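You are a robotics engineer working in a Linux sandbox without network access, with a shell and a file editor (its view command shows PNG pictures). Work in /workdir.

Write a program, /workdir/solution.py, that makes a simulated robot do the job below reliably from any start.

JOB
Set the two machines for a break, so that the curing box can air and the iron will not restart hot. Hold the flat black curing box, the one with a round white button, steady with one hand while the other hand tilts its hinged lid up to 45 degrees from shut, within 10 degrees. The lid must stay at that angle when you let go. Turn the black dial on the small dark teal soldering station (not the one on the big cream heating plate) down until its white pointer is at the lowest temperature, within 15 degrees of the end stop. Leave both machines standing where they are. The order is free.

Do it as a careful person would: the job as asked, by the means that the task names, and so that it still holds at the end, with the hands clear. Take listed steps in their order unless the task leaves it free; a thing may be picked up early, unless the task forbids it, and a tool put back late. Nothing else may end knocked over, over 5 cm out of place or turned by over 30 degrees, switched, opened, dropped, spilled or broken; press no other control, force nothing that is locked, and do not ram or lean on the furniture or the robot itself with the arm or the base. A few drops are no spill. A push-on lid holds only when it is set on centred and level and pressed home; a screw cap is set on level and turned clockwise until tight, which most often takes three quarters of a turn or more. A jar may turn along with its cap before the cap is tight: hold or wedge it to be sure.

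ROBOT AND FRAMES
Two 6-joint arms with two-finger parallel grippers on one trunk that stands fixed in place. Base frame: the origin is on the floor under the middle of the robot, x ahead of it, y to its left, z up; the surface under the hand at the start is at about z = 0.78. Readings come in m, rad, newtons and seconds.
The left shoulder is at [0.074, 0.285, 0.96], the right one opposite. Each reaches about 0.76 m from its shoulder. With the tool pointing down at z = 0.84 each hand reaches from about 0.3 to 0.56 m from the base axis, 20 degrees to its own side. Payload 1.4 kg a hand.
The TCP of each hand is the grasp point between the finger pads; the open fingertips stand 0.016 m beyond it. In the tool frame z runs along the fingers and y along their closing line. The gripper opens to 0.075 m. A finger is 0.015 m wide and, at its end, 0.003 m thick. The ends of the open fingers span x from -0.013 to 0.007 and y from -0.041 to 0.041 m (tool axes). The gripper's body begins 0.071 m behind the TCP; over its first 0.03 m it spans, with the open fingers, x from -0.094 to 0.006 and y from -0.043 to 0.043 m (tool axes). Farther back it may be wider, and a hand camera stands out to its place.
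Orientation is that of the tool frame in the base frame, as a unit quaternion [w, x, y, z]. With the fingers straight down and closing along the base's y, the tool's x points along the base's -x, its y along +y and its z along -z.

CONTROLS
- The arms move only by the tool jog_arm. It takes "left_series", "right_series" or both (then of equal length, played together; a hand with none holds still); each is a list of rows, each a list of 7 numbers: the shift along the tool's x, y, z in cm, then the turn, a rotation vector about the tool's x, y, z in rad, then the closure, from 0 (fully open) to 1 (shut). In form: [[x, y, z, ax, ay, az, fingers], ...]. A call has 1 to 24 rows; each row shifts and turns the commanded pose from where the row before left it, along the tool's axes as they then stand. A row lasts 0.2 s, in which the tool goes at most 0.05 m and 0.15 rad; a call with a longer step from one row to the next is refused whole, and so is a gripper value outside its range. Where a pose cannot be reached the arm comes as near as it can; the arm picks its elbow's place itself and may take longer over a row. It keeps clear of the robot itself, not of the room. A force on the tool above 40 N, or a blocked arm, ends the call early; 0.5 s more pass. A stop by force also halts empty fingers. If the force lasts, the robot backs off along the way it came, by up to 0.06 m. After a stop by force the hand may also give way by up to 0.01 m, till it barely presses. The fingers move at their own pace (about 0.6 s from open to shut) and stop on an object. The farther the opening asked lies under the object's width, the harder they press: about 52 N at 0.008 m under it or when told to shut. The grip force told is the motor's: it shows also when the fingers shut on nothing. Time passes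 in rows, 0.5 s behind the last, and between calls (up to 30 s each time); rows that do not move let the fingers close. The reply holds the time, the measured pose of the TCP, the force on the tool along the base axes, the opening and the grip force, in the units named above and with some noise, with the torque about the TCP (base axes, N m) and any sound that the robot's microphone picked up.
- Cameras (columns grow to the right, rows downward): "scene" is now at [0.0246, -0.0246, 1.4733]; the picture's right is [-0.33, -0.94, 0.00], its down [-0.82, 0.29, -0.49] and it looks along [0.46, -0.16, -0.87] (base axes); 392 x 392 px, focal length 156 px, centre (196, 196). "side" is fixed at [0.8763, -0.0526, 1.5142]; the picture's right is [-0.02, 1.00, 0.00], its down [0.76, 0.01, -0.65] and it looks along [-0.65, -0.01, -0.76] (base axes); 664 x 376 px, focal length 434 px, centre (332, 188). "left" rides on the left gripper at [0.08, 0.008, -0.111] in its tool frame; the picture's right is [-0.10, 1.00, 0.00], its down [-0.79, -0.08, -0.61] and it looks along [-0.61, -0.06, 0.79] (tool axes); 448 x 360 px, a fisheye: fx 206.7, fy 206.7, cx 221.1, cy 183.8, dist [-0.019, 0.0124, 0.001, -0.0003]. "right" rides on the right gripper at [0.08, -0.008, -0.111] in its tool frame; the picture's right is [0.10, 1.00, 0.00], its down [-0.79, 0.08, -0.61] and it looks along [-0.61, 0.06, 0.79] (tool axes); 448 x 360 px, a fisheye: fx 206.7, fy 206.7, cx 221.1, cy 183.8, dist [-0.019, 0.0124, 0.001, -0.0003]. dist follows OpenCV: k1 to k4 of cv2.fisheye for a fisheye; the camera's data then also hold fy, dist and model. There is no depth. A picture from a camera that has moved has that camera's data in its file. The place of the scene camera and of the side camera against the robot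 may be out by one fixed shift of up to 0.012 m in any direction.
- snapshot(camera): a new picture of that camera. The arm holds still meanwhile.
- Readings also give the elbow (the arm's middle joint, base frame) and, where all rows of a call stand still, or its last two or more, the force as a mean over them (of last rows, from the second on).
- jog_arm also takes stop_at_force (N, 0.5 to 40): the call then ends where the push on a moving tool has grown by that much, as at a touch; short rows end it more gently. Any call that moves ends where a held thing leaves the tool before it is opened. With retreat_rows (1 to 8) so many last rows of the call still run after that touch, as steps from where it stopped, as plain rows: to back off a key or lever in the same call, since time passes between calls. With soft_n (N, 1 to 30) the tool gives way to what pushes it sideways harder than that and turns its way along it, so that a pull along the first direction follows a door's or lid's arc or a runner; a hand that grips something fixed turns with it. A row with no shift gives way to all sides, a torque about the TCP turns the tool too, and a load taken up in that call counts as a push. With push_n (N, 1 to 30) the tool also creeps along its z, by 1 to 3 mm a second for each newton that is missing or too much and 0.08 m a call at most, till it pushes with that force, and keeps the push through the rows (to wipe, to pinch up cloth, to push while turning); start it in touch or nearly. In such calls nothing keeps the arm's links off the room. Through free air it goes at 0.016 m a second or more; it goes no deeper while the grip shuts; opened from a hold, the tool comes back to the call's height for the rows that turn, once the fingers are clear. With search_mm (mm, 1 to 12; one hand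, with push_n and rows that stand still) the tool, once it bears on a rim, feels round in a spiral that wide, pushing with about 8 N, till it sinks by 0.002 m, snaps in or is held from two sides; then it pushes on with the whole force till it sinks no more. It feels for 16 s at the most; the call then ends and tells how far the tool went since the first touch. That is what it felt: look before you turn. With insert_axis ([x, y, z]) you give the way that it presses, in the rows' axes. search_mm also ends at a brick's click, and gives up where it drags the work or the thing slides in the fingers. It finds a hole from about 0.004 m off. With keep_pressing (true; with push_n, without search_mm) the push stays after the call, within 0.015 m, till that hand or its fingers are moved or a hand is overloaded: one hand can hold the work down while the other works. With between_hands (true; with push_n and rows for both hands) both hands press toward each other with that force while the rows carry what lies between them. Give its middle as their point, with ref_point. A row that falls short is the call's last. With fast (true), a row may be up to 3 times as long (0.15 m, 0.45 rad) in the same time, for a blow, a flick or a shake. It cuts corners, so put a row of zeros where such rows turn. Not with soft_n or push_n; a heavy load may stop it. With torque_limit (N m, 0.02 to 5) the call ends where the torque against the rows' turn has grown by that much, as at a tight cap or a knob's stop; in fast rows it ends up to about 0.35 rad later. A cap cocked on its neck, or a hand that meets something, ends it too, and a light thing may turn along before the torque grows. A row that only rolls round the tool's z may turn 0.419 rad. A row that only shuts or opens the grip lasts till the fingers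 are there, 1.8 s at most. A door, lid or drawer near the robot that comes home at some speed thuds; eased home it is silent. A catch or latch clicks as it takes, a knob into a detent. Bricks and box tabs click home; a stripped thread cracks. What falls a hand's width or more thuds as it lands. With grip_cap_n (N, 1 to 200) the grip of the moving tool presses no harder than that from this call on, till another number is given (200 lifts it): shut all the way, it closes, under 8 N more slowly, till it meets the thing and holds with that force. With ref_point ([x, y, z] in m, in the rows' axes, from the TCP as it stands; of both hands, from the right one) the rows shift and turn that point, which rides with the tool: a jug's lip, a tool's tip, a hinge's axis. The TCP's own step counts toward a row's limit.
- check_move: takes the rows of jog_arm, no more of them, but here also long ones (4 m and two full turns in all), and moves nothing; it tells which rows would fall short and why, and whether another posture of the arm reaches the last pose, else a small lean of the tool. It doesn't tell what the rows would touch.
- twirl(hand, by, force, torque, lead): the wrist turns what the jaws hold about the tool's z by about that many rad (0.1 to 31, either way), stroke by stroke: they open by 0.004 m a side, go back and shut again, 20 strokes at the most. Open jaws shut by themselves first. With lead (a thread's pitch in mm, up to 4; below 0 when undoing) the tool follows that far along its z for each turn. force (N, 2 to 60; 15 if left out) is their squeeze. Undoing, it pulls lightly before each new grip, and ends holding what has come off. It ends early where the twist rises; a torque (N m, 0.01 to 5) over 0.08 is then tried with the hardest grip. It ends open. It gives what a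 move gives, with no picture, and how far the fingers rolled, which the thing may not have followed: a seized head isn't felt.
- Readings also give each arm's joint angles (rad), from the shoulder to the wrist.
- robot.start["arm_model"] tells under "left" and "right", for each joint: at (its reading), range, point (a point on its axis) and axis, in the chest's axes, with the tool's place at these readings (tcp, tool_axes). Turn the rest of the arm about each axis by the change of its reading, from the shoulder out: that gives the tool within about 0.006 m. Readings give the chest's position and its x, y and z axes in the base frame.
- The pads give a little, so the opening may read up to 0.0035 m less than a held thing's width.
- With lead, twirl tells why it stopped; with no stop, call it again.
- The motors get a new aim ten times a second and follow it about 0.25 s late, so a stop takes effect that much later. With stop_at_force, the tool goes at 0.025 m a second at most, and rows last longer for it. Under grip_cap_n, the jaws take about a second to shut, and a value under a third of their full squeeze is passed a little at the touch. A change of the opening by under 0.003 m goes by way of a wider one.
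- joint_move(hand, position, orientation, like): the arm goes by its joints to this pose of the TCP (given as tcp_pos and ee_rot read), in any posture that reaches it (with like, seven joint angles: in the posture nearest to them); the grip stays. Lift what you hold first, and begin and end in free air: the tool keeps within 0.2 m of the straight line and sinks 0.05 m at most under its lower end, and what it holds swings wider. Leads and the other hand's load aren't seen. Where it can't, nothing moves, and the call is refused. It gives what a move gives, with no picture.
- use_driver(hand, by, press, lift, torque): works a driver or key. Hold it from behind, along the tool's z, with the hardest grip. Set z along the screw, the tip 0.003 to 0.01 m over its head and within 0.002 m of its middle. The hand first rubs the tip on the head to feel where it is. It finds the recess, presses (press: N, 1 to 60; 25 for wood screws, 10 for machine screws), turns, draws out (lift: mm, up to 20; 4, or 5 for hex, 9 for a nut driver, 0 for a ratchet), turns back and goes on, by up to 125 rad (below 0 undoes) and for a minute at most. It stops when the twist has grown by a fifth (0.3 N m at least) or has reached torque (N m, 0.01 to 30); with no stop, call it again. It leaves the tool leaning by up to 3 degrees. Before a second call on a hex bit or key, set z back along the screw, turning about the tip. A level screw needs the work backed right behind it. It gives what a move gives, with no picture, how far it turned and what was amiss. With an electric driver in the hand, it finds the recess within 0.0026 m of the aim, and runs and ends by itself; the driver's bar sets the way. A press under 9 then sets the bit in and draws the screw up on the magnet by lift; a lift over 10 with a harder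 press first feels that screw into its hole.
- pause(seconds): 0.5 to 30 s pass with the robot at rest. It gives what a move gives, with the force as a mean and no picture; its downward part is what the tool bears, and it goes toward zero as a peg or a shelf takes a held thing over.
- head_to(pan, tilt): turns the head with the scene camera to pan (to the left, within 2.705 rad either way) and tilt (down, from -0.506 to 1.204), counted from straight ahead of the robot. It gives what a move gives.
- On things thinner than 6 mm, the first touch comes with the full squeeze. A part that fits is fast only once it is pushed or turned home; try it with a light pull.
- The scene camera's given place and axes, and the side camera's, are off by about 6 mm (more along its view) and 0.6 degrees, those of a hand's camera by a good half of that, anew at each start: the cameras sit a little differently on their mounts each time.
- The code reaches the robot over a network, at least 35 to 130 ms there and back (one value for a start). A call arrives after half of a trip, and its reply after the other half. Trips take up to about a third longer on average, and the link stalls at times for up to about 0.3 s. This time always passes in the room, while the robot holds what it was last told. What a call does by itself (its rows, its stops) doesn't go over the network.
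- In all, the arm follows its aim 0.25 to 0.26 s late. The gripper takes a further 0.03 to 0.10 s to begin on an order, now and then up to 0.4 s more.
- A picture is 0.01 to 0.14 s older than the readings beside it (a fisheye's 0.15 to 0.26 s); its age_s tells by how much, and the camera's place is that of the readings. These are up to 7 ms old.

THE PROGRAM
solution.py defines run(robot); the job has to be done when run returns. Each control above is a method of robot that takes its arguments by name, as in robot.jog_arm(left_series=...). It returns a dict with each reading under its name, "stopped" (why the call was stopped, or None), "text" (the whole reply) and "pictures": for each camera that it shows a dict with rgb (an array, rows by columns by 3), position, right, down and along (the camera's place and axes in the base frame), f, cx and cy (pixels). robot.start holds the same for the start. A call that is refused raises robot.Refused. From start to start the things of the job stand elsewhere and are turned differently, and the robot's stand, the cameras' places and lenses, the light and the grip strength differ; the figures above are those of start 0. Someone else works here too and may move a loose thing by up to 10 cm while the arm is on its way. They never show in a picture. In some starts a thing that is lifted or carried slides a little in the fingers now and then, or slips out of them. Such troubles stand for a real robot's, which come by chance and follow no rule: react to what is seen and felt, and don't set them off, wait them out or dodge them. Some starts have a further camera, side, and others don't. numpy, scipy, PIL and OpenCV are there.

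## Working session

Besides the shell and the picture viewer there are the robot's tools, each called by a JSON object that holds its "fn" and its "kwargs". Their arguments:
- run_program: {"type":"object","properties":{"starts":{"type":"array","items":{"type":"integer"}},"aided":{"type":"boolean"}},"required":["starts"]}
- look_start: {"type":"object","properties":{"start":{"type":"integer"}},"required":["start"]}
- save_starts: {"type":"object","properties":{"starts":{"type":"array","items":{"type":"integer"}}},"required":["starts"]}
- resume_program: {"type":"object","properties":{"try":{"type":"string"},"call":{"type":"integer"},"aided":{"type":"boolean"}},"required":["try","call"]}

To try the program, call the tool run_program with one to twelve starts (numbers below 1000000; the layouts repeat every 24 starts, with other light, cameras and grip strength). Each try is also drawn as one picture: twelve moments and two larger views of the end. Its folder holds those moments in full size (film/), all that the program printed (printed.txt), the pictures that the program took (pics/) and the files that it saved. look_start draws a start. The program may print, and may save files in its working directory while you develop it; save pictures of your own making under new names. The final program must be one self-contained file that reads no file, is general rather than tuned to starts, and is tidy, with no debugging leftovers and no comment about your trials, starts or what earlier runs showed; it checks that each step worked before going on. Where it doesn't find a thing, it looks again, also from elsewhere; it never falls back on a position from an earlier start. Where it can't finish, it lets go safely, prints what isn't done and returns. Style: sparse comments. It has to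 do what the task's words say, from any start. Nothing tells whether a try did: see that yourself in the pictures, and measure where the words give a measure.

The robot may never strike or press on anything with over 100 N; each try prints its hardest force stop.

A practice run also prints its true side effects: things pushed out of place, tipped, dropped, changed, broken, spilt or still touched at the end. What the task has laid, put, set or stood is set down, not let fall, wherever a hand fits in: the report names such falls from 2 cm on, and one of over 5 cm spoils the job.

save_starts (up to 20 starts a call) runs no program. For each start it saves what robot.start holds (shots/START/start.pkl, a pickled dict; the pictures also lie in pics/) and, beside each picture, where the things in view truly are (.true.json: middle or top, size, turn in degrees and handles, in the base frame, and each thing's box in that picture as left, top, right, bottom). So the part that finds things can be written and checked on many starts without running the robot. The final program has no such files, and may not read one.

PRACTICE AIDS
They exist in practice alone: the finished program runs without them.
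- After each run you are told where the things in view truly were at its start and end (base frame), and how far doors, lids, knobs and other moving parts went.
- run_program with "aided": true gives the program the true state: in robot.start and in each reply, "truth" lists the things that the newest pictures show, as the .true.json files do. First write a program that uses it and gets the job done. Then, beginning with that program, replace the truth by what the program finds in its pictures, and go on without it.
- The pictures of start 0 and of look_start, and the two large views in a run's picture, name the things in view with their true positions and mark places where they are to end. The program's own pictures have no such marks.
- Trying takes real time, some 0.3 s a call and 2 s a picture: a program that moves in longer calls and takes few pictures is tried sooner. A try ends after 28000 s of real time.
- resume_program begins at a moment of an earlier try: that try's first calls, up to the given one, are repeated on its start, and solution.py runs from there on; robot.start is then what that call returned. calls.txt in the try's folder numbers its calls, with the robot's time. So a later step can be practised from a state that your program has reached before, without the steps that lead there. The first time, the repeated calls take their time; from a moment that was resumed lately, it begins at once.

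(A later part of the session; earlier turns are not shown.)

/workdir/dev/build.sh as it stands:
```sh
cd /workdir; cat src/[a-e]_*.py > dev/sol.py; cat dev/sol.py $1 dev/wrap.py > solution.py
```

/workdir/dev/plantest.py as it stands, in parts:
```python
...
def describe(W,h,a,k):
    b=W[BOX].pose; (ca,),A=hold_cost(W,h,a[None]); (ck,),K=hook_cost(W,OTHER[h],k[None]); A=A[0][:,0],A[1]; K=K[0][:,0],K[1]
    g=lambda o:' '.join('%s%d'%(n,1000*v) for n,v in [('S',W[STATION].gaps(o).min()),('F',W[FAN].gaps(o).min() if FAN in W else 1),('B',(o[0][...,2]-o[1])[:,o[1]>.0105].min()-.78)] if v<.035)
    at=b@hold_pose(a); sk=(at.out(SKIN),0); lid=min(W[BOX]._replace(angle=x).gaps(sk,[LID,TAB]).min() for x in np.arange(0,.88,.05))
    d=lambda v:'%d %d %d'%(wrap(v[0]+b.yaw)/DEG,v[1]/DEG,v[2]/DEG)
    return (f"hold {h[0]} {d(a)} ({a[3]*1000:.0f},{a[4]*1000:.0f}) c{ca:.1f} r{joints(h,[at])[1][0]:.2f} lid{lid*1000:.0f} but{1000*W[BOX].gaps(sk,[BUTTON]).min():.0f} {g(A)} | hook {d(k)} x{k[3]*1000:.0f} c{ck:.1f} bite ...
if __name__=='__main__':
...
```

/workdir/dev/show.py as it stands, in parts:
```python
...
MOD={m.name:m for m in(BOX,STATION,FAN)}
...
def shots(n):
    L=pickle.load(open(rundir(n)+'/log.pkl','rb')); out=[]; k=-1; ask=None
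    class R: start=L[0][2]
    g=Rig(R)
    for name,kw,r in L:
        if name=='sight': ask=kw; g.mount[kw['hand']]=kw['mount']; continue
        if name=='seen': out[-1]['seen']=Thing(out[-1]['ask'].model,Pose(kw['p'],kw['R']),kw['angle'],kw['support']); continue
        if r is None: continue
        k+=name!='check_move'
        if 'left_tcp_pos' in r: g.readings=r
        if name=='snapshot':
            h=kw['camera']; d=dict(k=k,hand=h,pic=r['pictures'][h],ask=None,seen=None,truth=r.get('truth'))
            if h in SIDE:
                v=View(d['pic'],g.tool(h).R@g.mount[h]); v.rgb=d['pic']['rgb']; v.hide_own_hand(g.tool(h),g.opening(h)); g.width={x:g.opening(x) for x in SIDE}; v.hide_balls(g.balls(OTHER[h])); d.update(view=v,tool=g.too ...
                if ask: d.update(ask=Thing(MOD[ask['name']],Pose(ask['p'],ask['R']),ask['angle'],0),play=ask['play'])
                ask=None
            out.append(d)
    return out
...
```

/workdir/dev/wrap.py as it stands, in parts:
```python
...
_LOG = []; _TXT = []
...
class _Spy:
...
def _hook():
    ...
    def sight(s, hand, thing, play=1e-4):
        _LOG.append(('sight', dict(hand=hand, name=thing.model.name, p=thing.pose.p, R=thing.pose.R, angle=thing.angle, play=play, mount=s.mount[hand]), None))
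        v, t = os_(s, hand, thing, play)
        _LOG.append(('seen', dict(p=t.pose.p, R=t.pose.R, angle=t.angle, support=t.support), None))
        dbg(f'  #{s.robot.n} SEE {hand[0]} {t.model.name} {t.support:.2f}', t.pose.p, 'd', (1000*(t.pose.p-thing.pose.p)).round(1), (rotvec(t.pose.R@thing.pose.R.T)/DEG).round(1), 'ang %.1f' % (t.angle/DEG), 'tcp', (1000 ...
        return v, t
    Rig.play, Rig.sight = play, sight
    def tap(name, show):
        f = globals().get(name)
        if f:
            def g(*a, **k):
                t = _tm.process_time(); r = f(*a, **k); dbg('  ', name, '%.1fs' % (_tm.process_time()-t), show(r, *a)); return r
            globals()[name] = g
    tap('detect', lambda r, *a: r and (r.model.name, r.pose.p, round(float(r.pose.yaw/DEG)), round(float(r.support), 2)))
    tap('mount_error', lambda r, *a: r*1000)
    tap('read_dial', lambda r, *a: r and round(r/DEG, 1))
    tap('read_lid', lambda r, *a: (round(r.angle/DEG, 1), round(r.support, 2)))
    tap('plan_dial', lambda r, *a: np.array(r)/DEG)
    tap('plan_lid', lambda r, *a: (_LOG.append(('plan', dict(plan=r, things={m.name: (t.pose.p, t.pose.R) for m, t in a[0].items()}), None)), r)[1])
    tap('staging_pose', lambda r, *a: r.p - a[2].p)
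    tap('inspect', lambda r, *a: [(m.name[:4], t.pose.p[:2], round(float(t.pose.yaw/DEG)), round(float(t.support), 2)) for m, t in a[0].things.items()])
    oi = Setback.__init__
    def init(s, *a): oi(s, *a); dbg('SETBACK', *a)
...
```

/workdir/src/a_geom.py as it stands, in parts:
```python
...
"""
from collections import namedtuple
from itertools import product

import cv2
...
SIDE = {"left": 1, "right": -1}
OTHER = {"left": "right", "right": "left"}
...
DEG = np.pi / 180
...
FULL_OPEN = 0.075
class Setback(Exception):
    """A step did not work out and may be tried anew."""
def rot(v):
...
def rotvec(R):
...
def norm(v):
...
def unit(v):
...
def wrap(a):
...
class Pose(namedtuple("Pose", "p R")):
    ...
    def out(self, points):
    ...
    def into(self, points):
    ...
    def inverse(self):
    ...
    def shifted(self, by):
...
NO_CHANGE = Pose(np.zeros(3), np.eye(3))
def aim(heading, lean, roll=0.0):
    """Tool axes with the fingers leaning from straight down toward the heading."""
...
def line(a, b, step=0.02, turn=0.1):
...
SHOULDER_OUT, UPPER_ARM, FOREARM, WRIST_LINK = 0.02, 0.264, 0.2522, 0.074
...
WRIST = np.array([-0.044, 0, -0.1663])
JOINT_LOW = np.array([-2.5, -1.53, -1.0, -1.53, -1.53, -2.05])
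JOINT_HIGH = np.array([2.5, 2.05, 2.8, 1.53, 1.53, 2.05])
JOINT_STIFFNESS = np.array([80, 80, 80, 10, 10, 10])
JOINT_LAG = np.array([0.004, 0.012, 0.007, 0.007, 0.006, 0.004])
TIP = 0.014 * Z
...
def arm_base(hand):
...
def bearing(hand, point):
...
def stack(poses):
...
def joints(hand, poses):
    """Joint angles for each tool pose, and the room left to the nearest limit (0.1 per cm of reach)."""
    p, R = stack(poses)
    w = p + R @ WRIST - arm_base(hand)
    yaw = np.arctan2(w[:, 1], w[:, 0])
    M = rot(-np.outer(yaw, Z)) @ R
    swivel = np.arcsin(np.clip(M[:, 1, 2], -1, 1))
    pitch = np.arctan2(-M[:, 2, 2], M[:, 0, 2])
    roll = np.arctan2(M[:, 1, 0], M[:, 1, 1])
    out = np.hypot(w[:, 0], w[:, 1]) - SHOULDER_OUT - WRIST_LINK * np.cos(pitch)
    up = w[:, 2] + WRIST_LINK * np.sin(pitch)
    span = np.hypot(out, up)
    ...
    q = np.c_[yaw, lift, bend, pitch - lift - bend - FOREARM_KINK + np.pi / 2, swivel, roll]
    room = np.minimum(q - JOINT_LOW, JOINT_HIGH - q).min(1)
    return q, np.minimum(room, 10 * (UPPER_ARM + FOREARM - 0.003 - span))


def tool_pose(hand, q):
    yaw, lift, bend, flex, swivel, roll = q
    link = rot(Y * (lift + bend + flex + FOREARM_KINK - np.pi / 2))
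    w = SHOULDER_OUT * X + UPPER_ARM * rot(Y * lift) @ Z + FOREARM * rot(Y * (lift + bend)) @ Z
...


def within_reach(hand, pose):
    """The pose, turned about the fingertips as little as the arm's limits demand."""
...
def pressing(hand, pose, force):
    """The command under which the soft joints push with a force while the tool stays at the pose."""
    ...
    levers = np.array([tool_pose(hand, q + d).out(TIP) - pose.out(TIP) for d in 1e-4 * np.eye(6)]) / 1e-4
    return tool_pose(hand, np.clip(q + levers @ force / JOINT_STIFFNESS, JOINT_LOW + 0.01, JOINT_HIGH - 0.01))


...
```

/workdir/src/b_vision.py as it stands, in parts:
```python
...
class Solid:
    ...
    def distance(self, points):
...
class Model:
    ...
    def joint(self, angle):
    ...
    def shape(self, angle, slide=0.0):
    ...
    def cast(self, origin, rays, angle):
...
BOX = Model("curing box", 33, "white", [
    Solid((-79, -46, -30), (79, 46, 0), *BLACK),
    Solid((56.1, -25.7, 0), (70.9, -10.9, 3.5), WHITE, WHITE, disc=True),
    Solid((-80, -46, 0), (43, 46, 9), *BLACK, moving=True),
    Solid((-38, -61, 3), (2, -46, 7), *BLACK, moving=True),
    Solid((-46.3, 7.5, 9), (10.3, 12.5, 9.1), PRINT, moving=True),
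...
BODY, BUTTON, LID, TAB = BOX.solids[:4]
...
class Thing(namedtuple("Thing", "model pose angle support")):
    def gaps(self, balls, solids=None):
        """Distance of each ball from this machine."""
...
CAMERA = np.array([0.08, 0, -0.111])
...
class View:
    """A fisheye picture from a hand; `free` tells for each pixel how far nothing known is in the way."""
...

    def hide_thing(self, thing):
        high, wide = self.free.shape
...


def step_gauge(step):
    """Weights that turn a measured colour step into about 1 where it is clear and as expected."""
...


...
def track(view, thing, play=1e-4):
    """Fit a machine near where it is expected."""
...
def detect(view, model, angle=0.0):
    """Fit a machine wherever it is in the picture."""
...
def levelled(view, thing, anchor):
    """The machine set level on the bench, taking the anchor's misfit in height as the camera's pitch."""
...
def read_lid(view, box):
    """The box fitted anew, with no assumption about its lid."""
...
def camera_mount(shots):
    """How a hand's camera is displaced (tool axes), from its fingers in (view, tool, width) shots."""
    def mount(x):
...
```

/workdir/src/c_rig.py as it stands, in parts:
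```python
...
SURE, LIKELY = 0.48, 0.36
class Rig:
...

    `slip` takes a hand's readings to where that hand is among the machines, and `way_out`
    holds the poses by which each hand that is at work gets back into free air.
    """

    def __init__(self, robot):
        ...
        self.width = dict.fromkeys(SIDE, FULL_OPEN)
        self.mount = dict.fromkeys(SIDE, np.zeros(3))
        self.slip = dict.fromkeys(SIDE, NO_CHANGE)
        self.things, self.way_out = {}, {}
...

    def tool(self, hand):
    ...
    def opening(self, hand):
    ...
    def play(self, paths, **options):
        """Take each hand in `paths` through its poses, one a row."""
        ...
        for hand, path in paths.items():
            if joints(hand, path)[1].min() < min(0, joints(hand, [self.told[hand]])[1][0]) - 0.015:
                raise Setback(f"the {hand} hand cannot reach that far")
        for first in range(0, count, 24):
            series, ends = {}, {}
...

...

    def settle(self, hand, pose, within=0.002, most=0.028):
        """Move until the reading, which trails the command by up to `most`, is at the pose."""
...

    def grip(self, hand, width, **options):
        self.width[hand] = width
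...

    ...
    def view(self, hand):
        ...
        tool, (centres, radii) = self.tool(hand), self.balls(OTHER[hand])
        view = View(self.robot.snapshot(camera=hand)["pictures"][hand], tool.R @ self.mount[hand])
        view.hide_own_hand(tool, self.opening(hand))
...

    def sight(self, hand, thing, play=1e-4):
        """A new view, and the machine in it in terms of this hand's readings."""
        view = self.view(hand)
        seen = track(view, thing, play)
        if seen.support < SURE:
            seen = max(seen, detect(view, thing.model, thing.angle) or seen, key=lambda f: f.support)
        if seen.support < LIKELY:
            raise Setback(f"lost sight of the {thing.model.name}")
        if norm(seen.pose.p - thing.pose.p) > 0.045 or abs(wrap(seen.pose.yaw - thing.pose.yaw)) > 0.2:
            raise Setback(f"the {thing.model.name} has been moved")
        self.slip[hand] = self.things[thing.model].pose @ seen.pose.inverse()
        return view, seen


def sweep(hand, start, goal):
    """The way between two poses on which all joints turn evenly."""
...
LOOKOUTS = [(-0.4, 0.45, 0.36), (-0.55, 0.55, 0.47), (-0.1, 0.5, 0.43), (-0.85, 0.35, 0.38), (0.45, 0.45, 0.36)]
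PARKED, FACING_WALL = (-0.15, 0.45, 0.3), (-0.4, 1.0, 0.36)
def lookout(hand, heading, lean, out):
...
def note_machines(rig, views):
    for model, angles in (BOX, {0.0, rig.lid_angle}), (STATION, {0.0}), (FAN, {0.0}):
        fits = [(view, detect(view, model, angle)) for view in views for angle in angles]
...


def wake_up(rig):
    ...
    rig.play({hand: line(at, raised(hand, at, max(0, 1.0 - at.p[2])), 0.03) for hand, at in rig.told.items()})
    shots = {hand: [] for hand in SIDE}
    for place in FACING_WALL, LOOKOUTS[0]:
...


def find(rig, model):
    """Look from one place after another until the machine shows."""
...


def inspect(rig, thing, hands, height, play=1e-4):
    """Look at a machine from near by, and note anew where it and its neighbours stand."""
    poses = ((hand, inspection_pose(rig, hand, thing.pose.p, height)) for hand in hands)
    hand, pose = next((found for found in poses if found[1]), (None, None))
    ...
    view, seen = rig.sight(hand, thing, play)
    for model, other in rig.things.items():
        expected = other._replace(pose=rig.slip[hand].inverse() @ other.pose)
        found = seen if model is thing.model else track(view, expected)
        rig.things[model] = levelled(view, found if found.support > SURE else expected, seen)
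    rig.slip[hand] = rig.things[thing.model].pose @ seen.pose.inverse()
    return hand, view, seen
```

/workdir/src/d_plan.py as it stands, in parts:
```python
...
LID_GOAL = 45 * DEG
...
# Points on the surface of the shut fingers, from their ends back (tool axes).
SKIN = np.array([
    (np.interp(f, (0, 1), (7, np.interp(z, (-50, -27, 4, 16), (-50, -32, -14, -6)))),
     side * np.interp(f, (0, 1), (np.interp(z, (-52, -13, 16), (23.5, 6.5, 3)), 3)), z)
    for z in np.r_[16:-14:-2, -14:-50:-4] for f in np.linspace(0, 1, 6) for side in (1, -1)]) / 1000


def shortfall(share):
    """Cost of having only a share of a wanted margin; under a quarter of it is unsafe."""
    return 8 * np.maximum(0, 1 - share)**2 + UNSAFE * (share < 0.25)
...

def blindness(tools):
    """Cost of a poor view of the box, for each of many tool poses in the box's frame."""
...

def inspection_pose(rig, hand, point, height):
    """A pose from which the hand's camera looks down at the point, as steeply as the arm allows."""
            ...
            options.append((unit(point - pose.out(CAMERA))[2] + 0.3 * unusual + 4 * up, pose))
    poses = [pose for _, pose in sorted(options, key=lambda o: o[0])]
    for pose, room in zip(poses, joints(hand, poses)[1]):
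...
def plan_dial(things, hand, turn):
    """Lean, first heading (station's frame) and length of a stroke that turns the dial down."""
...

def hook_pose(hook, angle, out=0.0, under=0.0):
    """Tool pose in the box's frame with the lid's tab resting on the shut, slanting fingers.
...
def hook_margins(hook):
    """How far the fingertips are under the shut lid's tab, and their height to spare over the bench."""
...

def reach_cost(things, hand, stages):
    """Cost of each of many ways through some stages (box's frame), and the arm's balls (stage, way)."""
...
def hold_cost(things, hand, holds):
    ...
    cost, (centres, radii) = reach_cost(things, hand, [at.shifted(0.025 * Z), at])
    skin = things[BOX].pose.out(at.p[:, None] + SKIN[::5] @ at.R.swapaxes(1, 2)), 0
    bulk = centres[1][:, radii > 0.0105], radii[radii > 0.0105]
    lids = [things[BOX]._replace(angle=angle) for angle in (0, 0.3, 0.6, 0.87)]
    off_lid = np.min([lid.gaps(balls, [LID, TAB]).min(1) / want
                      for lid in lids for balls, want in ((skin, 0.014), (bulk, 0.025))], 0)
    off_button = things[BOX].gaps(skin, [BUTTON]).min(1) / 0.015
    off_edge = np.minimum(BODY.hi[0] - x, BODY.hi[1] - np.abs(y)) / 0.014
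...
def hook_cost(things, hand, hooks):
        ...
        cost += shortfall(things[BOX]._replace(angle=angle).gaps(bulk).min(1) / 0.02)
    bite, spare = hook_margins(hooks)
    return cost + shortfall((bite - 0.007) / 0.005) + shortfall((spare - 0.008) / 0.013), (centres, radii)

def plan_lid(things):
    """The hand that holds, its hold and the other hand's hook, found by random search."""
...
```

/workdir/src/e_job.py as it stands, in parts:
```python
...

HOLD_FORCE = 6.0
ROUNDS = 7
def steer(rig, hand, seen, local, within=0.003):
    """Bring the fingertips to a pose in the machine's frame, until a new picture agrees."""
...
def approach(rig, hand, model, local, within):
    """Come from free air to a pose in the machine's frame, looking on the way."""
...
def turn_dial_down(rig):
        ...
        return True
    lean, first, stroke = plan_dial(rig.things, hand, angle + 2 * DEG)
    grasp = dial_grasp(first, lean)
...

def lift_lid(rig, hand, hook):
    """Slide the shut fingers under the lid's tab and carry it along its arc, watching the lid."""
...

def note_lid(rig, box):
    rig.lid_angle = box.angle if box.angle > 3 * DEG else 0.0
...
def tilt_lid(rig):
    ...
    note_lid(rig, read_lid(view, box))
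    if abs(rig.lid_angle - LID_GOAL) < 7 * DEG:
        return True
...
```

```bash
cd /workdir && python - <<'E'
import re
def sub(f,a,b,n=1):
    s=open(f).read(); assert s.count(a)>=1,(f,a); open(f,'w').write(s.replace(a,b) if n==0 else s.replace(a,b,n))
def between(f,a,b,new):
    s=open(f).read(); i=s.index(a); j=s.index(b,i); open(f,'w').write(s[:i]+new+s[j:])
open('dev/ed.py','w').write('''def sub(f,a,b):
    f='/workdir/'+F.get(f,f); s=open(f).read(); assert s.count(a)==1,(f,s.count(a),a); open(f,'w').write(s.replace(a,b))
def between(f,a,b,new):
    f='/workdir/'+F.get(f,f); s=open(f).read(); i=s.index(a); j=s.index(b,i) if b else len(s); open(f,'w').write(s[:i]+new+s[j:])
F=dict(a='src/a_geom.py',b='src/b_vision.py',c='src/c_rig.py',d='src/d_plan.py',e='src/e_job.py')
''')
E
cd dev && python - <<'E'
from ed import *
sub('a','JOINT_LOW = np.array([-2.5, -1.53, -1.0,','JOINT_LOW = np.array([-2.5, -1.53, 0.2,')
sub('a','JOINT_LAG = np.array([0.004, 0.012, 0.007, 0.007, 0.006, 0.004])','JOINT_LAG = np.array([0.0035, 0.012, 0.008, 0.008, 0.006, 0.004])')
sub('a','''    room = np.minimum(q - JOINT_LOW, JOINT_HIGH - q).min(1)
    return q, np.minimum(room, 10 * (UPPER_ARM + FOREARM - 0.003 - span))
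''','''    room = np.c_[q - JOINT_LOW, JOINT_HIGH - q]
    room[:, 2] = 10 * (UPPER_ARM + FOREARM - 0.003 - span)
    return q, room.min(1)
''')
sub('a','    yaw, lift, bend, flex, swivel, roll = q\n','    yaw, lift, bend, flex, swivel, roll = np.clip(q, JOINT_LOW, JOINT_HIGH)\n')
sub('a','    return tool_pose(hand, np.clip(q + levers @ force / JOINT_STIFFNESS, JOINT_LOW + 0.01, JOINT_HIGH - 0.01))','    return tool_pose(hand, q + levers @ force / JOINT_STIFFNESS)')
sub('a','from collections import namedtuple\n','from collections import namedtuple\nfrom copy import copy\n')

between('b','    def hide_thing(self, thing):','def step_gauge','''    def past(self, things):
        """This view, less what the given machines hide."""
        view, (high, wide) = copy(self), self.free.shape
        rays = self.rays(np.mgrid[1:wide:3, 1:high:3].T)
        for model, pose, angle, _ in things:
            depth, _ = model.cast(pose.into(self.pos), rays.reshape(-1, 3) @ pose.R, angle)
            depth = cv2.erode(np.minimum(depth, 1).astype(np.float32).reshape(rays.shape[:2]), None)
            view.free = np.minimum(view.free, cv2.resize(depth, (wide, high)))
        return view


''')

sub('c','''        self.mount = dict.fromkeys(SIDE, np.zeros(3))
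''','''        self.slack = dict.fromkeys(SIDE, np.zeros(6))
        self.mount = dict.fromkeys(SIDE, NO_CHANGE)
''')
sub('c','''    `slip` takes a hand's readings to where that hand is among the machines, and `way_out`
    holds the poses by which each hand that is at work gets back into free air.
''','''    `slack` is how far friction keeps each joint behind its command, `slip` takes a hand's
    readings to where that hand is among the machines, and `way_out` holds the poses by which
    each hand that is at work gets back into free air.
''')
sub('c','''            if joints(hand, path)[1].min() < min(0, joints(hand, [self.told[hand]])[1][0]) - 0.015:
                raise Setback(f"the {hand} hand cannot reach that far")
''','''            q, room = joints(hand, [self.told[hand], *path])
            if room.min() < min(0, room[0]) - 0.015:
                raise Setback(f"the {hand} hand cannot reach that far")
            for step in np.diff(q, axis=0):
                self.slack[hand] = np.clip(self.slack[hand] + step, -JOINT_LAG, JOINT_LAG)
''')
between('c','    def settle(self','    def grip(','''    def leading(self, hand, path):
        """The commands that take the hand's reading along a path in spite of the joints' friction."""
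        told, *q = joints(hand, [self.told[hand], self.tool(hand), *path])[0]
        slack, commands = self.slack[hand], []
        droop = told - slack - q[0]
        for before, at in zip(q, q[1:]):
            slack = np.clip(slack + 4 * (at - before), -JOINT_LAG, JOINT_LAG)
            commands.append(tool_pose(hand, at + slack + droop))
        return commands

    def settle(self, hand, pose, within=0.002, tries=3):
        """Move until the reading, which trails the command, is at the pose."""
        pose = within_reach(hand, pose)
        for _ in range(tries):
            self.play({hand: self.leading(hand, line(self.tool(hand), pose, 0.008, 0.06))})
            if norm(self.told[hand].p - self.tool(hand).p) > 0.028:
                raise Setback(f"something holds the {hand} hand back")
            if norm(pose.out(TIP) - self.tool(hand).out(TIP)) < within:
                break

''')
sub('c','["pictures"][hand], tool.R @ self.mount[hand])','["pictures"][hand], tool @ self.mount[hand] @ tool.inverse())')
sub('c','''    def sight(self, hand, thing, play=1e-4):
        """A new view, and the machine in it in terms of this hand's readings."""
        view = self.view(hand)
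        seen = track(view, thing, play)
        if seen.support < SURE:
            seen = max(seen, detect(view, thing.model, thing.angle) or seen, key=lambda f: f.support)
''','''    def neighbours(self, hand, thing):
        """The other machines, in terms of this hand's readings."""
        others = (other for other in self.things.values() if other.model is not thing.model)
        return [other._replace(pose=self.slip[hand].inverse() @ other.pose) for other in others]

    def sight(self, hand, thing, play=1e-4):
        """A new view, and the machine in it in terms of this hand's readings."""
        view = self.view(hand)
        clear = view.past(self.neighbours(hand, thing))
        seen = track(clear, thing, play)
        if seen.support < SURE:
            seen = max(seen, detect(clear, thing.model, thing.angle) or seen, key=lambda f: f.support)
''')
between('c','    shots = {hand: [] for hand in SIDE}','def find(','''    rig.play({hand: sweep(hand, rig.told[hand], lookout(hand, *FACING_WALL)) for hand in SIDE})
    for hand in SIDE:
        shots = []
        for width in 0, FULL_OPEN:
            rig.grip(hand, width)
            shots.append((rig.view(hand), rig.tool(hand), rig.opening(hand)))
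        rig.mount[hand] = camera_mount(shots)
    rig.play({hand: sweep(hand, rig.told[hand], lookout(hand, *LOOKOUTS[0])) for hand in SIDE})
    note_machines(rig, [rig.view(hand) for hand in SIDE])


''')
sub('c','(BOX, {0.0, rig.lid_angle})','(BOX, {0.0, rig.lid_angle / 2, rig.lid_angle})')
sub('c','inspection_pose(rig, hand, thing.pose.p, height)','inspection_pose(rig, hand, thing, height)')
between('c','    for model, other in rig.things.items():\n        expected','    rig.slip[hand] = rig.things[thing.model]','''    if seen.support < SURE:
        raise Setback(f"the {thing.model.name} does not show clearly")
    for expected in rig.neighbours(hand, thing):
        found = track(view, expected)
        rig.things[found.model] = levelled(view, found if found.support > SURE else expected, seen)
    rig.things[thing.model] = levelled(view, seen, seen)
''')

between('d','SKIN = np.array([','def shortfall','''SKIN = np.array([
    (x, side * np.interp(z, (-52, -13, 16), (23.5, 6.5, 3)), z) for z in np.r_[16:-14:-2, -14:-50:-4]
    for x in np.linspace(7, np.interp(z, (-50, -27, 4, 16), (-50, -32, -14, -6)), 6) for side in (1, -1)]) / 1000
TAB_EDGE = np.array([TAB.mid[0], *TAB.lo[1:]])
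BITE, DIP = 0.011, 6.5 * DEG


''')
between('d','def inspection_pose','    poses = [pose for _, pose in sorted','''def inspection_pose(rig, hand, thing, height):
    """A pose from which the hand's camera looks down at the whole machine, as steeply as the arm allows."""
    options, turns, point = [], (0, -0.4, 0.4), thing.pose.p
    outline = thing.pose.out(thing.model.shape(thing.angle)[::7])
    for lean, back, turn, up in product(np.arange(10, 56, 5) * DEG, (0, 0.02, 0.04, 0.07, 0.1), turns, (0, 0.04, 0.08)):
        heading = bearing(hand, point) + turn
        pose = Pose(point + Z * (height + up) - rot(Z * heading) @ X * back, aim(heading, lean))
        angles = ahead(pose.into(outline))
        if angles.min() > -0.15 and angles.mean() < 0.45:
            unusual = abs(turn - turns[rig.setbacks % 3])
            options.append((unit(point - pose.out(CAMERA))[2] + 0.3 * unusual + 4 * up, pose))
''')
between('d','def blindness','def inspection_pose','''def ahead(points):
    """How far down in the hand's picture points lie (tool axes); the fingertips are at 0.55."""
    return np.arctan2(CAMERA[0] - points[..., 0], points[..., 2] - CAMERA[2])


def blindness(tools):
    """Cost of a poor view of the box, for each of many tool poses in the box's frame."""
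    points = (BOX.points[::11] - tools.p[:, None]) @ tools.R
    shown = np.mean((np.abs(ahead(points) - 0.37) < 0.54) & (np.abs(unit(points - CAMERA)[..., 1]) < 0.75), 1)
    return 12 * np.maximum(0, 0.8 - shown)**2 + 30 * np.maximum(0, 0.07 - (tools.p + tools.R @ CAMERA)[:, 2])


''')
between('d','def hook_pose','def reach_cost','''def skin(tools):
    return tools.p[..., None, :] + SKIN @ tools.R.swapaxes(-1, -2)


def hook_pose(hook, angle):
    """Tool pose in the box's frame with the edge of the lid's tab resting on the shut, slanting fingers.

    A hook is heading, lean and roll, then x of the fingertips from the middle of the tab.
    """
    heading, lean, roll, aside = hook.T
    R = aim(heading, lean, roll)
    x, y, z = (R @ SKIN.T).T.swapaxes(0, 1)
    dx, dy = aside - x[:12].mean(0), BITE - y.max(0)
    below_tab = (y + dy > 0) & (np.abs(x + dx) < TAB.half[0] + 0.001)
    dz = -np.where(below_tab, z, z.min(0)).max(0)
    return Pose(BOX.joint(angle).out(TAB_EDGE) + np.stack([dx, dy, dz], -1), R)


def hook_entry(hook, angle):
    """The poses above, before and under the tab."""
    under = hook_pose(hook, angle - DIP)
    before = under.shifted(-0.012 * under.R[..., 2] - 0.013 * Y)
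    return before.shifted(0.028 * Z), before, under


def bite(tools, angle=0.0):
    """How far shut fingers at these poses (box's frame) reach in under the tab."""
    x, y, _ = (BOX.joint(angle).into(skin(tools)[..., :36, :]) - TAB_EDGE).T
    return np.minimum(y, TAB.half[0] - np.abs(x)).max(0)


def resting_angle(tool):
    """The lid's angle when its tab lies on shut fingers at this pose (box's frame)."""
    x, y, z = (skin(tool) - BOX.pivot).T
    edge = TAB_EDGE - BOX.pivot
    in_reach = (np.hypot(y, z) < norm(edge[1:])) & (np.abs(x - edge[0]) < TAB.half[0])
    if not in_reach.any():
        raise Setback("the fingers slipped off the lid")
    return (np.arctan2(z, -y) - edge[2] / np.hypot(y, z))[in_reach].max()


''')
sub('d','''    skin = things[BOX].pose.out(at.p[:, None] + SKIN[::5] @ at.R.swapaxes(1, 2)), 0
''','''    fingers = things[BOX].pose.out(skin(at)[:, ::5]), 0
''')
sub('d','((skin, 0.014), (bulk, 0.025))','((fingers, 0.014), (bulk, 0.025))')
sub('d','gaps(skin, [BUTTON])','gaps(fingers, [BUTTON])')
between('d','    bite, spare = hook_margins(hooks)','def plan_lid','''    fingers = skin(stages[2])[:, :200]
    off_tab, off_bench = TAB.distance(fingers).min(1) / 0.009, (fingers[..., 2].min(1) - BODY.lo[2]) / 0.006
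    cost += shortfall((bite(stages[2]) - 0.006) / 0.005) + 2 * shortfall(off_tab) + shortfall(off_bench)
    return cost, (centres, radii)


''')

between('e','def lift_lid','def note_lid','''def hook_tab(rig, hand, hook):
    """Slide the shut fingers in under the lid's tab."""
    above, before, under = hook_entry(hook, rig.lid_angle)
    box = approach(rig, hand, BOX, above, 0.005)
    box = steer(rig, hand, box, before)
    rig.way_out[hand].insert(0, rig.told[hand])
    for least in BITE - 0.003, BITE - 0.005:
        rig.settle(hand, box.pose @ under, tries=1)
        _, box = rig.sight(hand, box)
        at = box.pose.inverse() @ rig.tool(hand)
        if bite(at, box.angle) > least and resting_angle(at) < box.angle + DEG:
            return box
    raise Setback("the fingers did not get under the lid's tab")


def lift_lid(rig, hand, hook):
    """Carry the tab along its arc. Shortfalls are made up along the arc alone, as the tab clings to the fingers."""
    held_at = rig.tool(OTHER[hand]).p
    box = hook_tab(rig, hand, hook)
    at, stage = rig.tool(hand), rig.way_out[hand][-1]
    angle = resting_angle(box.pose.inverse() @ at)
    lids = [box.pose @ BOX.joint(a) for a in np.arange(angle, LID_GOAL + 14 * DEG, DEG)]
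    path = [within_reach(hand, at.shifted(lid.out(TAB_EDGE) - lids[0].out(TAB_EDGE))) for lid in lids]
    commands = [pressing(hand, pose, min(1, k / 8) * LID_FORCE * lid.R[:, 2])
                for k, (pose, lid) in enumerate(zip(rig.leading(hand, path), lids))]
    while angle < LID_GOAL - DEG / 2:
        count = int(np.clip((LID_GOAL - angle) / DEG + 1.5, 2, 21))
        rows, commands = commands[:count][::-3][::-1], commands[count:]
        if not rows:
            raise Setback("the lid does not give")
        clear = box.pose @ hook_entry(hook, angle + count * DEG)[1]
        rig.way_out[hand] = [clear, Pose(np.maximum(stage.p, [-1, -1, clear.p[2] + 0.02]), stage.R)]
        rig.play({hand: rows})
        note_lid(rig, resting_angle(box.pose.inverse() @ rig.tool(hand)))
        _, box = rig.sight(hand, box._replace(angle=rig.lid_angle), 0.1)
        angle = resting_angle(box.pose.inverse() @ rig.tool(hand))
        if norm(rig.tool(OTHER[hand]).p - held_at) > 0.012:
            raise Setback("the holding fingers slid off the curing box")


''')
between('e','def note_lid','    if abs(rig.lid_angle - LID_GOAL)','''def note_lid(rig, angle):
    rig.lid_angle = angle if angle > 3 * DEG else 0.0
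    rig.things[BOX] = rig.things[BOX]._replace(angle=rig.lid_angle)


def tilt_lid(rig):
    """One round at the box; true if its lid is seen to stand right already."""
    box = find(rig, BOX)
    hands = sorted(SIDE, key=lambda h: -unit(box.pose.into(arm_base(h)))[1])
    _, view, box = inspect(rig, box, hands, 0.14, 0.2 if box.angle else 1e-4)
    note_lid(rig, read_lid(view, box).angle)
''')
sub('e','HOLD_FORCE = 6.0','HOLD_FORCE, LID_FORCE = 6.0, 0.5')
sub('e','plan_dial(rig.things, hand, angle + 2 * DEG)','plan_dial(rig.things, hand, angle)')
sub('dev/wrap.py',"mount=s.mount[hand])","mount=tuple(s.mount[hand]), near=[(t.model.name, tuple(t.pose), t.angle) for t in s.neighbours(hand, thing)])")
sub('dev/wrap.py',"tap('mount_error', lambda r, *a: r*1000)","tap('camera_mount', lambda r, *a: (_LOG.append(('mount', tuple(r), None)), (1000*(r.out(CAMERA)-CAMERA)).round(1), (rotvec(r.R)/DEG).round(2))[1:])\n    tap('resting_angle', lambda r, *a: (round(r/DEG, 1), 'bite', round(1000*bite(a[0], r), 1)))")
sub('dev/show.py',"if name=='sight': ask=kw; g.mount[kw['hand']]=kw['mount']; continue","if name=='mount': g.mount[out[-1]['hand']]=Pose(*kw); continue\n        if name=='sight': ask=kw; m=kw['mount']; g.mount[kw['hand']]=Pose(*m) if len(m)==2 else Pose(m,np.eye(3)); continue")
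sub('dev/show.py',"View(d['pic'],g.tool(h).R@g.mount[h])","View(d['pic'],g.tool(h)@g.mount[h]@g.tool(h).inverse())")
sub('dev/show.py',"play=ask['play'])","play=ask['play'],view=v.past([Thing(MOD[n],Pose(*p),a,1) for n,p,a in ask.get('near',[])]))")
sub('dev/plantest.py',"bite{hook_margins(k)[0]*1000:.0f} sp{hook_margins(k)[1]*1000:.0f}","bite{bite(hook_entry(k,0)[2])*1000:.0f} tab{TAB.distance(skin(hook_entry(k,0)[2])).min()*1000:.0f} low{skin(hook_entry(k,0)[2])[:,2].min()*1000:.0f}")
E
bash build.sh; (python plantest.py 0 1 2 3 4 5 6 7 8 9 10 11 > out/p1.txt & python plantest.py 12 13 14 15 16 17 18 19 20 21 22 23 > out/p2.txt; wait); cat out/p1.txt out/p2.txt
```

```text
0 hold r 57 49 -46 (65,10) c0.8 r0.54 lid13 but14 F32 | hook -33 54 74 x-7 c0.6 bite11 tab8 low-25 B32 | gap 45 7s
1 hold r 60 43 -43 (66,12) c0.7 r0.51 lid13 but16 F29 | hook -18 52 -88 x-12 c0.6 bite11 tab8 low-24 B33 | gap 48 7s
2 hold l -91 45 16 (67,34) c1.5 r0.19 lid12 but36  | hook 51 51 85 x-2 c1.0 bite12 tab8 low-25 B31 | gap 50 7s
3 hold l -46 45 19 (67,34) c5.2 r0.21 lid8 but36 S7 | hook 14 54 89 x-10 c0.5 bite10 tab9 low-25 B34 | gap 51 7s
4 hold l -66 42 5 (65,32) c1.0 r0.19 lid14 but34 S28 | hook 26 52 89 x-10 c1.1 bite10 tab8 low-25 F22 B31 | gap 75 7s
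5 hold r 45 40 89 (66,12) c0.6 r0.89 lid15 but15  | hook -45 56 -75 x6 c1.4 bite11 tab8 low-24 S23 B28 | gap 48 7s
6 hold r 93 34 -13 (66,18) c0.6 r0.47 lid16 but19  | hook -46 55 -74 x6 c1.0 bite11 tab8 low-25 S24 B31 | gap 46 7s
7 hold r 24 46 36 (62,10) c0.7 r0.92 lid14 but14 F25 | hook -30 53 80 x-9 c0.5 bite11 tab8 low-25 B33 | gap 47 7s
8 hold r 57 47 -45 (66,10) c0.8 r0.67 lid13 but14 F29 | hook -34 54 75 x-8 c0.7 bite10 tab8 low-25 B33 | gap 44 7s
9 hold r 49 36 94 (64,13) c0.5 r0.73 lid14 but15  | hook -46 55 -75 x6 c1.1 bite10 tab8 low-25 S25 B30 | gap 44 7s
10 hold r 79 33 52 (65,8) c0.4 r0.92 lid17 but15 F31 | hook 10 53 72 x-7 c1.2 bite11 tab7 low-25 B30 | gap 43 7s
11 hold r 19 49 33 (72,-39) c4.4 r1.01 lid22 but10 F24 | hook -52 53 88 x-10 c1.2 bite10 tab8 low-25 B30 | gap 57 7s
12 hold r 52 50 -51 (65,15) c1.0 r0.56 lid13 but17 F27 | hook -35 55 75 x-6 c1.0 bite10 tab8 low-25 B31 | gap 44 8s
13 hold r 67 39 73 (63,10) c0.5 r0.19 lid14 but16  | hook -14 50 -89 x-9 c1.6 bite10 tab8 low-26 S21 B34 | gap 76 7s
14 hold l -67 42 7 (66,32) c1.0 r0.21 lid14 but34 S27 | hook 60 55 74 x-6 c0.9 bite11 tab8 low-25 F27 B32 | gap 66 7s
15 hold l -101 40 2 (65,25) c0.8 r0.21 lid13 but27  | hook 56 51 82 x11 c1.0 bite12 tab8 low-25 B31 | gap 53 7s
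16 hold r 19 45 37 (65,9) c0.7 r0.93 lid17 but14 F25 | hook -37 54 75 x-7 c0.6 bite11 tab8 low-25 B33 | gap 44 7s
17 hold r 21 39 25 (64,11) c0.5 r1.13 lid14 but15 F24 | hook -34 52 83 x-1 c0.5 bite12 tab8 low-25 B33 | gap 44 7s
18 hold l -82 34 -2 (66,27) c0.8 r0.21 lid13 but28 S33 | hook 62 54 76 x-4 c0.5 bite11 tab8 low-24 F33 B33 | gap 62 7s
19 hold r 97 36 14 (65,26) c0.7 r0.60 lid14 but29  | hook -27 51 89 x-11 c1.7 bite9 tab8 low-24 B30 | gap 86 7s
20 hold r 26 40 47 (64,8) c0.5 r0.96 lid16 but15 F26 | hook -35 52 82 x-10 c0.5 bite11 tab8 low-25 B33 | gap 53 7s
21 hold r 18 43 29 (65,12) c0.6 r1.12 lid17 but16 F25 | hook -35 54 77 x-7 c0.5 bite11 tab8 low-24 B32 | gap 49 7s
22 hold r 34 50 -94 (71,-39) c4.2 r0.19 lid14 but11 F28 | hook -49 52 90 x-10 c1.1 bite10 tab8 low-25 B31 | gap 41 7s
23 hold r 40 24 73 (64,10) c0.2 r0.97 lid14 but15  | hook -44 53 -83 x-11 c0.4 bite12 tab8 low-25 B33 | gap 49 7s
```

{"fn": "run_program", "kwargs": {"starts": [24,51,59]}}

```text
start 24: the program ran to its end; ended at 134 s after 106 calls; force stops 0; side effects: none; picture: runs/008_start24/film.png
truly, at the start (base frame, m): UV curing box middle [0.544, -0.119, 0.799], turned -101.0 degrees; curing box lid middle [0.546, -0.101, 0.819], turned to -0.0 degrees (shut 0.0, open 100.0); temperature dial middle [0.614, 0.033, 0.839], turned to 70.0 degrees (shut 0.0, open 240.0); soldering iron middle [0.321, 0.103, 0.795], turned -101.0 degrees; small black phone middle [0.361, -0.013, 0.784], turned -86.0 degrees; wide rubber offcut middle [0.39, 0.046, 0.785], turned 0.0 degrees; flat file middle [0.412, 0.048, 0.789], turned -83.0 degrees; heating plate dial middle [0.355, -0.415, 0.836], turned to 0.0 degrees (shut 0.0, open 240.0); tin heat shield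 middle [0.392, 0.123, 0.788], turned -90.0 degrees; curing box button middle [0.514, -0.177, 0.815], slid to -0.0 (shut 0.0, open 0.002); tweezers arm middle [0.411, 0.123, 0.793], turned to -0.0 degrees (shut 0.0, open 5.0); curved tweezers middle [0.413, 0.132, 0.792], turned -55.0 degrees; red precision screwdriver middle [0.448, 0.043, 0.793], turned -97.0 degrees; red soldering pad middle [0.372, 0.17, 0.785], turned -92.0 degrees; paper warranty label middle [0.443, -0.008, 0.781], its own corners [[0.424, 0.003, 0.78], [0.445, -0.03, 0.78], [0.462, -0.02, 0.78], [0.441, 0.014, 0.78]], 100% lying open; small lithium cell middle [0.441, 0.119, 0.79], turned -140.0 degrees
truly, at the end (base frame, m): UV curing box middle [0.544, -0.118, 0.799], turned -101.0 degrees; curing box lid middle [0.564, -0.104, 0.855], turned to 51.3 degrees (shut 0.0, open 100.0); temperature dial middle [0.608, 0.033, 0.839], turned to 0.0 degrees (shut 0.0, open 240.0); blue phone mainboard middle [0.325, 0.22, 0.79], turned -73.0 degrees; heating plate dial middle [0.355, -0.415, 0.836], turned to 0.0 degrees (shut 0.0, open 240.0); scorched rubber block middle [0.409, 0.295, 0.787], turned 0.0 degrees; red soldering pad middle [0.372, 0.17, 0.785], turned -92.0 degrees; long rubber block middle [0.417, 0.325, 0.787], turned 0.0 degrees; silicone work mat middle [0.414, 0.184, 0.784], turned -92.0 degrees; white earbud middle [0.47, 0.219, 0.791], turned -102.0 degrees; charging board middle [0.353, 0.364, 0.781], turned -28.0 degrees; earbud cell middle [0.475, 0.254, 0.785], turned -101.0 degrees; plastic pry stick middle [0.477, 0.193, 0.79], turned -28.0 degrees; curing box button middle [0.515, -0.176, 0.815], slid to -0.0 (shut 0.0, open 0.002); tweezers arm middle [0.411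, 0.123, 0.793], turned to -0.0 degrees (shut 0.0, open 5.0); tin heat shield middle [0.392, 0.123, 0.788], turned -90.0 degrees
truly, parts that move: curing box lid turns from 0 (shut) to 100 (open) degrees: -0 at the start, -0 to 51.4 on the way, 51.3 at the end; temperature dial turns from 0 (shut) to 240 (open) degrees: 70 at the start, -0 to 70 on the way, 0 at the end; heating plate dial turns from 0 (shut) to 240 (open) degrees: 0 at the start, 0 to 0 on the way, 0 at the end; curing box button slides from 0 (shut) to 2 (open) mm: -0 at the start, -0 to -0 on the way, -0 at the end; tweezers arm turns from 0 (shut) to 5 (open) degrees: -0 at the start, -0 to -0 on the way, -0 at the end; soldering station switch turns from -12 (shut) to 12 (open) degrees: -12 at the start, -12 to -12 on the way, -12 at the end; right mat lid turns from 0 (shut) to 130 (open) degrees: -0 at the start, -0 to -0 on the way, -0 at the end; middle mat lid turns from 0 (shut) to 130 (open) degrees: -0 at the start, -0 to -0 on the way, -0 at the end

start 51: the program ran to its end; ended at 132 s after 107 calls; force stops 0; side effects: none; picture: runs/008_start51/film.png
truly, at the start (base frame, m): UV curing box middle [0.557, -0.047, 0.799], turned 1.0 degrees; curing box lid middle [0.541, -0.049, 0.82], turned to -0.0 degrees (shut 0.0, open 100.0); temperature dial middle [0.614, 0.083, 0.839], turned to 70.0 degrees (shut 0.0, open 240.0); heating plate dial middle [0.355, -0.365, 0.836], turned to 0.0 degrees (shut 0.0, open 240.0); blue phone mainboard middle [0.325, 0.27, 0.79], turned -73.0 degrees; heating plate switch middle [0.357, -0.432, 0.827], turned to -12.0 degrees (shut -12.0, open 12.0); red soldering pad middle [0.372, 0.22, 0.785], turned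 -92.0 degrees; scorched rubber block middle [0.409, 0.345, 0.787], turned 0.0 degrees; charging board middle [0.353, 0.414, 0.781], turned -28.0 degrees; long rubber block middle [0.417, 0.375, 0.787], turned 0.0 degrees; silicone work mat middle [0.415, 0.234, 0.784], turned -92.0 degrees; soldering iron middle [0.321, 0.153, 0.795], turned -101.0 degrees; tin heat shield middle [0.392, 0.173, 0.788], turned -90.0 degrees; tweezers arm middle [0.411, 0.173, 0.793], turned to -0.0 degrees (shut 0.0, open 5.0); screen heating plate middle [0.45, -0.39, 0.806], turned -90.0 degrees; curved tweezers middle [0.413, 0.182, 0.792], turned -55.0 degrees
truly, at the end (base frame, m): UV curing box middle [0.557, -0.047, 0.799], turned 1.0 degrees; curing box lid middle [0.542, -0.034, 0.854], turned to 45.4 degrees (shut 0.0, open 100.0); temperature dial middle [0.614, 0.083, 0.839], turned to 0.4 degrees (shut 0.0, open 240.0); heating plate dial middle [0.355, -0.365, 0.836], turned to 0.0 degrees (shut 0.0, open 240.0); blue phone mainboard middle [0.325, 0.27, 0.79], turned -73.0 degrees; red soldering pad middle [0.372, 0.22, 0.785], turned -92.0 degrees; tweezers arm middle [0.411, 0.173, 0.793], turned to -0.0 degrees (shut 0.0, open 5.0); tin heat shield middle [0.392, 0.173, 0.788], turned -90.0 degrees; silicone work mat middle [0.415, 0.234, 0.784], turned -92.0 degrees; curved tweezers middle [0.413, 0.182, 0.792], turned -55.0 degrees; soldering iron middle [0.321, 0.153, 0.795], turned -101.0 degrees; white earbud middle [0.47, 0.269, 0.791], turned -102.0 degrees; scorched rubber block middle [0.409, 0.345, 0.787], turned 0.0 degrees; opened neckband module middle [0.478, 0.216, 0.791], turned -57.0 degrees; small lithium cell middle [0.441, 0.169, 0.79], turned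 -140.0 degrees; heating plate switch middle [0.357, -0.432, 0.827], turned to -12.0 degrees (shut -12.0, open 12.0)
truly, parts that move: curing box lid turns from 0 (shut) to 100 (open) degrees: -0 at the start, -0 to 46.7 on the way, 45.4 at the end; temperature dial turns from 0 (shut) to 240 (open) degrees: 70 at the start, 0.4 to 70 on the way, 0.4 at the end; heating plate dial turns from 0 (shut) to 240 (open) degrees: 0 at the start, 0 to 0 on the way, 0 at the end; heating plate switch turns from -12 (shut) to 12 (open) degrees: -12 at the start, -12 to -12 on the way, -12 at the end; tweezers arm turns from 0 (shut) to 5 (open) degrees: -0 at the start, -0 to -0 on the way, -0 at the end; left mat lid turns from 0 (shut) to 130 (open) degrees: -0 at the start, -0 to -0 on the way, -0 at the end; soldering station switch turns from -12 (shut) to 12 (open) degrees: -12 at the start, -12 to -12 on the way, -12 at the end; curing box button slides from 0 (shut) to 2 (open) mm: -0 at the start, -0 to -0 on the way, -0 at the end

start 59: the program ran to its end; ended at 198 s after 139 calls; force stops 0; side effects: none; picture: runs/008_start59/film.png
truly, at the start (base frame, m): UV curing box middle [0.549, -0.069, 0.799], turned -67.0 degrees; curing box lid middle [0.541, -0.053, 0.819], turned to -0.0 degrees (shut 0.0, open 100.0); temperature dial middle [0.614, 0.083, 0.839], turned to 70.0 degrees (shut 0.0, open 240.0); soldering iron middle [0.321, 0.153, 0.795], turned -101.0 degrees; small black phone middle [0.361, 0.037, 0.784], turned -86.0 degrees; wide rubber offcut middle [0.39, 0.096, 0.785], turned 0.0 degrees; flat file middle [0.412, 0.098, 0.789], turned -83.0 degrees; heating plate dial middle [0.355, -0.365, 0.836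], turned to 0.0 degrees (shut 0.0, open 240.0); tin heat shield middle [0.392, 0.173, 0.788], turned -90.0 degrees; tweezers arm middle [0.411, 0.173, 0.793], turned to -0.0 degrees (shut 0.0, open 5.0); red precision screwdriver middle [0.448, 0.093, 0.793], turned -97.0 degrees; curved tweezers middle [0.413, 0.182, 0.792], turned -55.0 degrees; paper warranty label middle [0.459, 0.015, 0.781], its own corners [[0.44, 0.027, 0.78], [0.46, -0.007, 0.78], [0.477, 0.003, 0.78], [0.457, 0.037, 0.78]], 100% lying open; red soldering pad middle [0.372, 0.22, 0.785], turned -92.0 degrees; small lithium cell middle [0.441, 0.169, 0.79], turned -140.0 degrees; key flex strip middle [0.408, 0.203, 0.788], turned -42.0 degrees
truly, at the end (base frame, m): UV curing box middle [0.55, -0.069, 0.799], turned -68.0 degrees; curing box lid middle [0.557, -0.047, 0.854], turned to 49.2 degrees (shut 0.0, open 100.0); temperature dial middle [0.609, 0.085, 0.839], turned to 3.6 degrees (shut 0.0, open 240.0); heating plate dial middle [0.355, -0.365, 0.836], turned to 0.0 degrees (shut 0.0, open 240.0); blue phone mainboard middle [0.325, 0.27, 0.79], turned -73.0 degrees; red soldering pad middle [0.372, 0.22, 0.785], turned -92.0 degrees; key flex strip middle [0.408, 0.203, 0.788], turned -42.0 degrees; silicone work mat middle [0.415, 0.234, 0.784], turned -92.0 degrees; tweezers arm middle [0.411, 0.173, 0.793], turned to -0.0 degrees (shut 0.0, open 5.0); tin heat shield middle [0.392, 0.173, 0.788], turned -90.0 degrees; curved tweezers middle [0.413, 0.182, 0.792], turned -55.0 degrees; scorched rubber block middle [0.409, 0.345, 0.787], turned 0.0 degrees; white earbud middle [0.47, 0.269, 0.791], turned -102.0 degrees; soldering iron middle [0.321, 0.153, 0.795], turned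 -101.0 degrees; opened neckband module middle [0.478, 0.216, 0.791], turned -57.0 degrees; small lithium cell middle [0.441, 0.169, 0.79], turned -140.0 degrees
truly, parts that move: curing box lid turns from 0 (shut) to 100 (open) degrees: -0 at the start, -0 to 49.4 on the way, 49.2 at the end; temperature dial turns from 0 (shut) to 240 (open) degrees: 70 at the start, 3.6 to 70 on the way, 3.6 at the end; heating plate dial turns from 0 (shut) to 240 (open) degrees: 0 at the start, 0 to 0 on the way, 0 at the end; tweezers arm turns from 0 (shut) to 5 (open) degrees: -0 at the start, -0 to -0 on the way, -0 at the end; right mat lid turns from 0 (shut) to 130 (open) degrees: -0 at the start, -0 to -0 on the way, -0 at the end; soldering station switch turns from -12 (shut) to 12 (open) degrees: -12 at the start, -12 to -12 on the way, -12 at the end; middle mat lid turns from 0 (shut) to 130 (open) degrees: -0 at the start, -0 to -0 on the way, -0 at the end; curing box button slides from 0 (shut) to 2 (open) mm: -0 at the start, -0 to -0 on the way, -0 at the end
```

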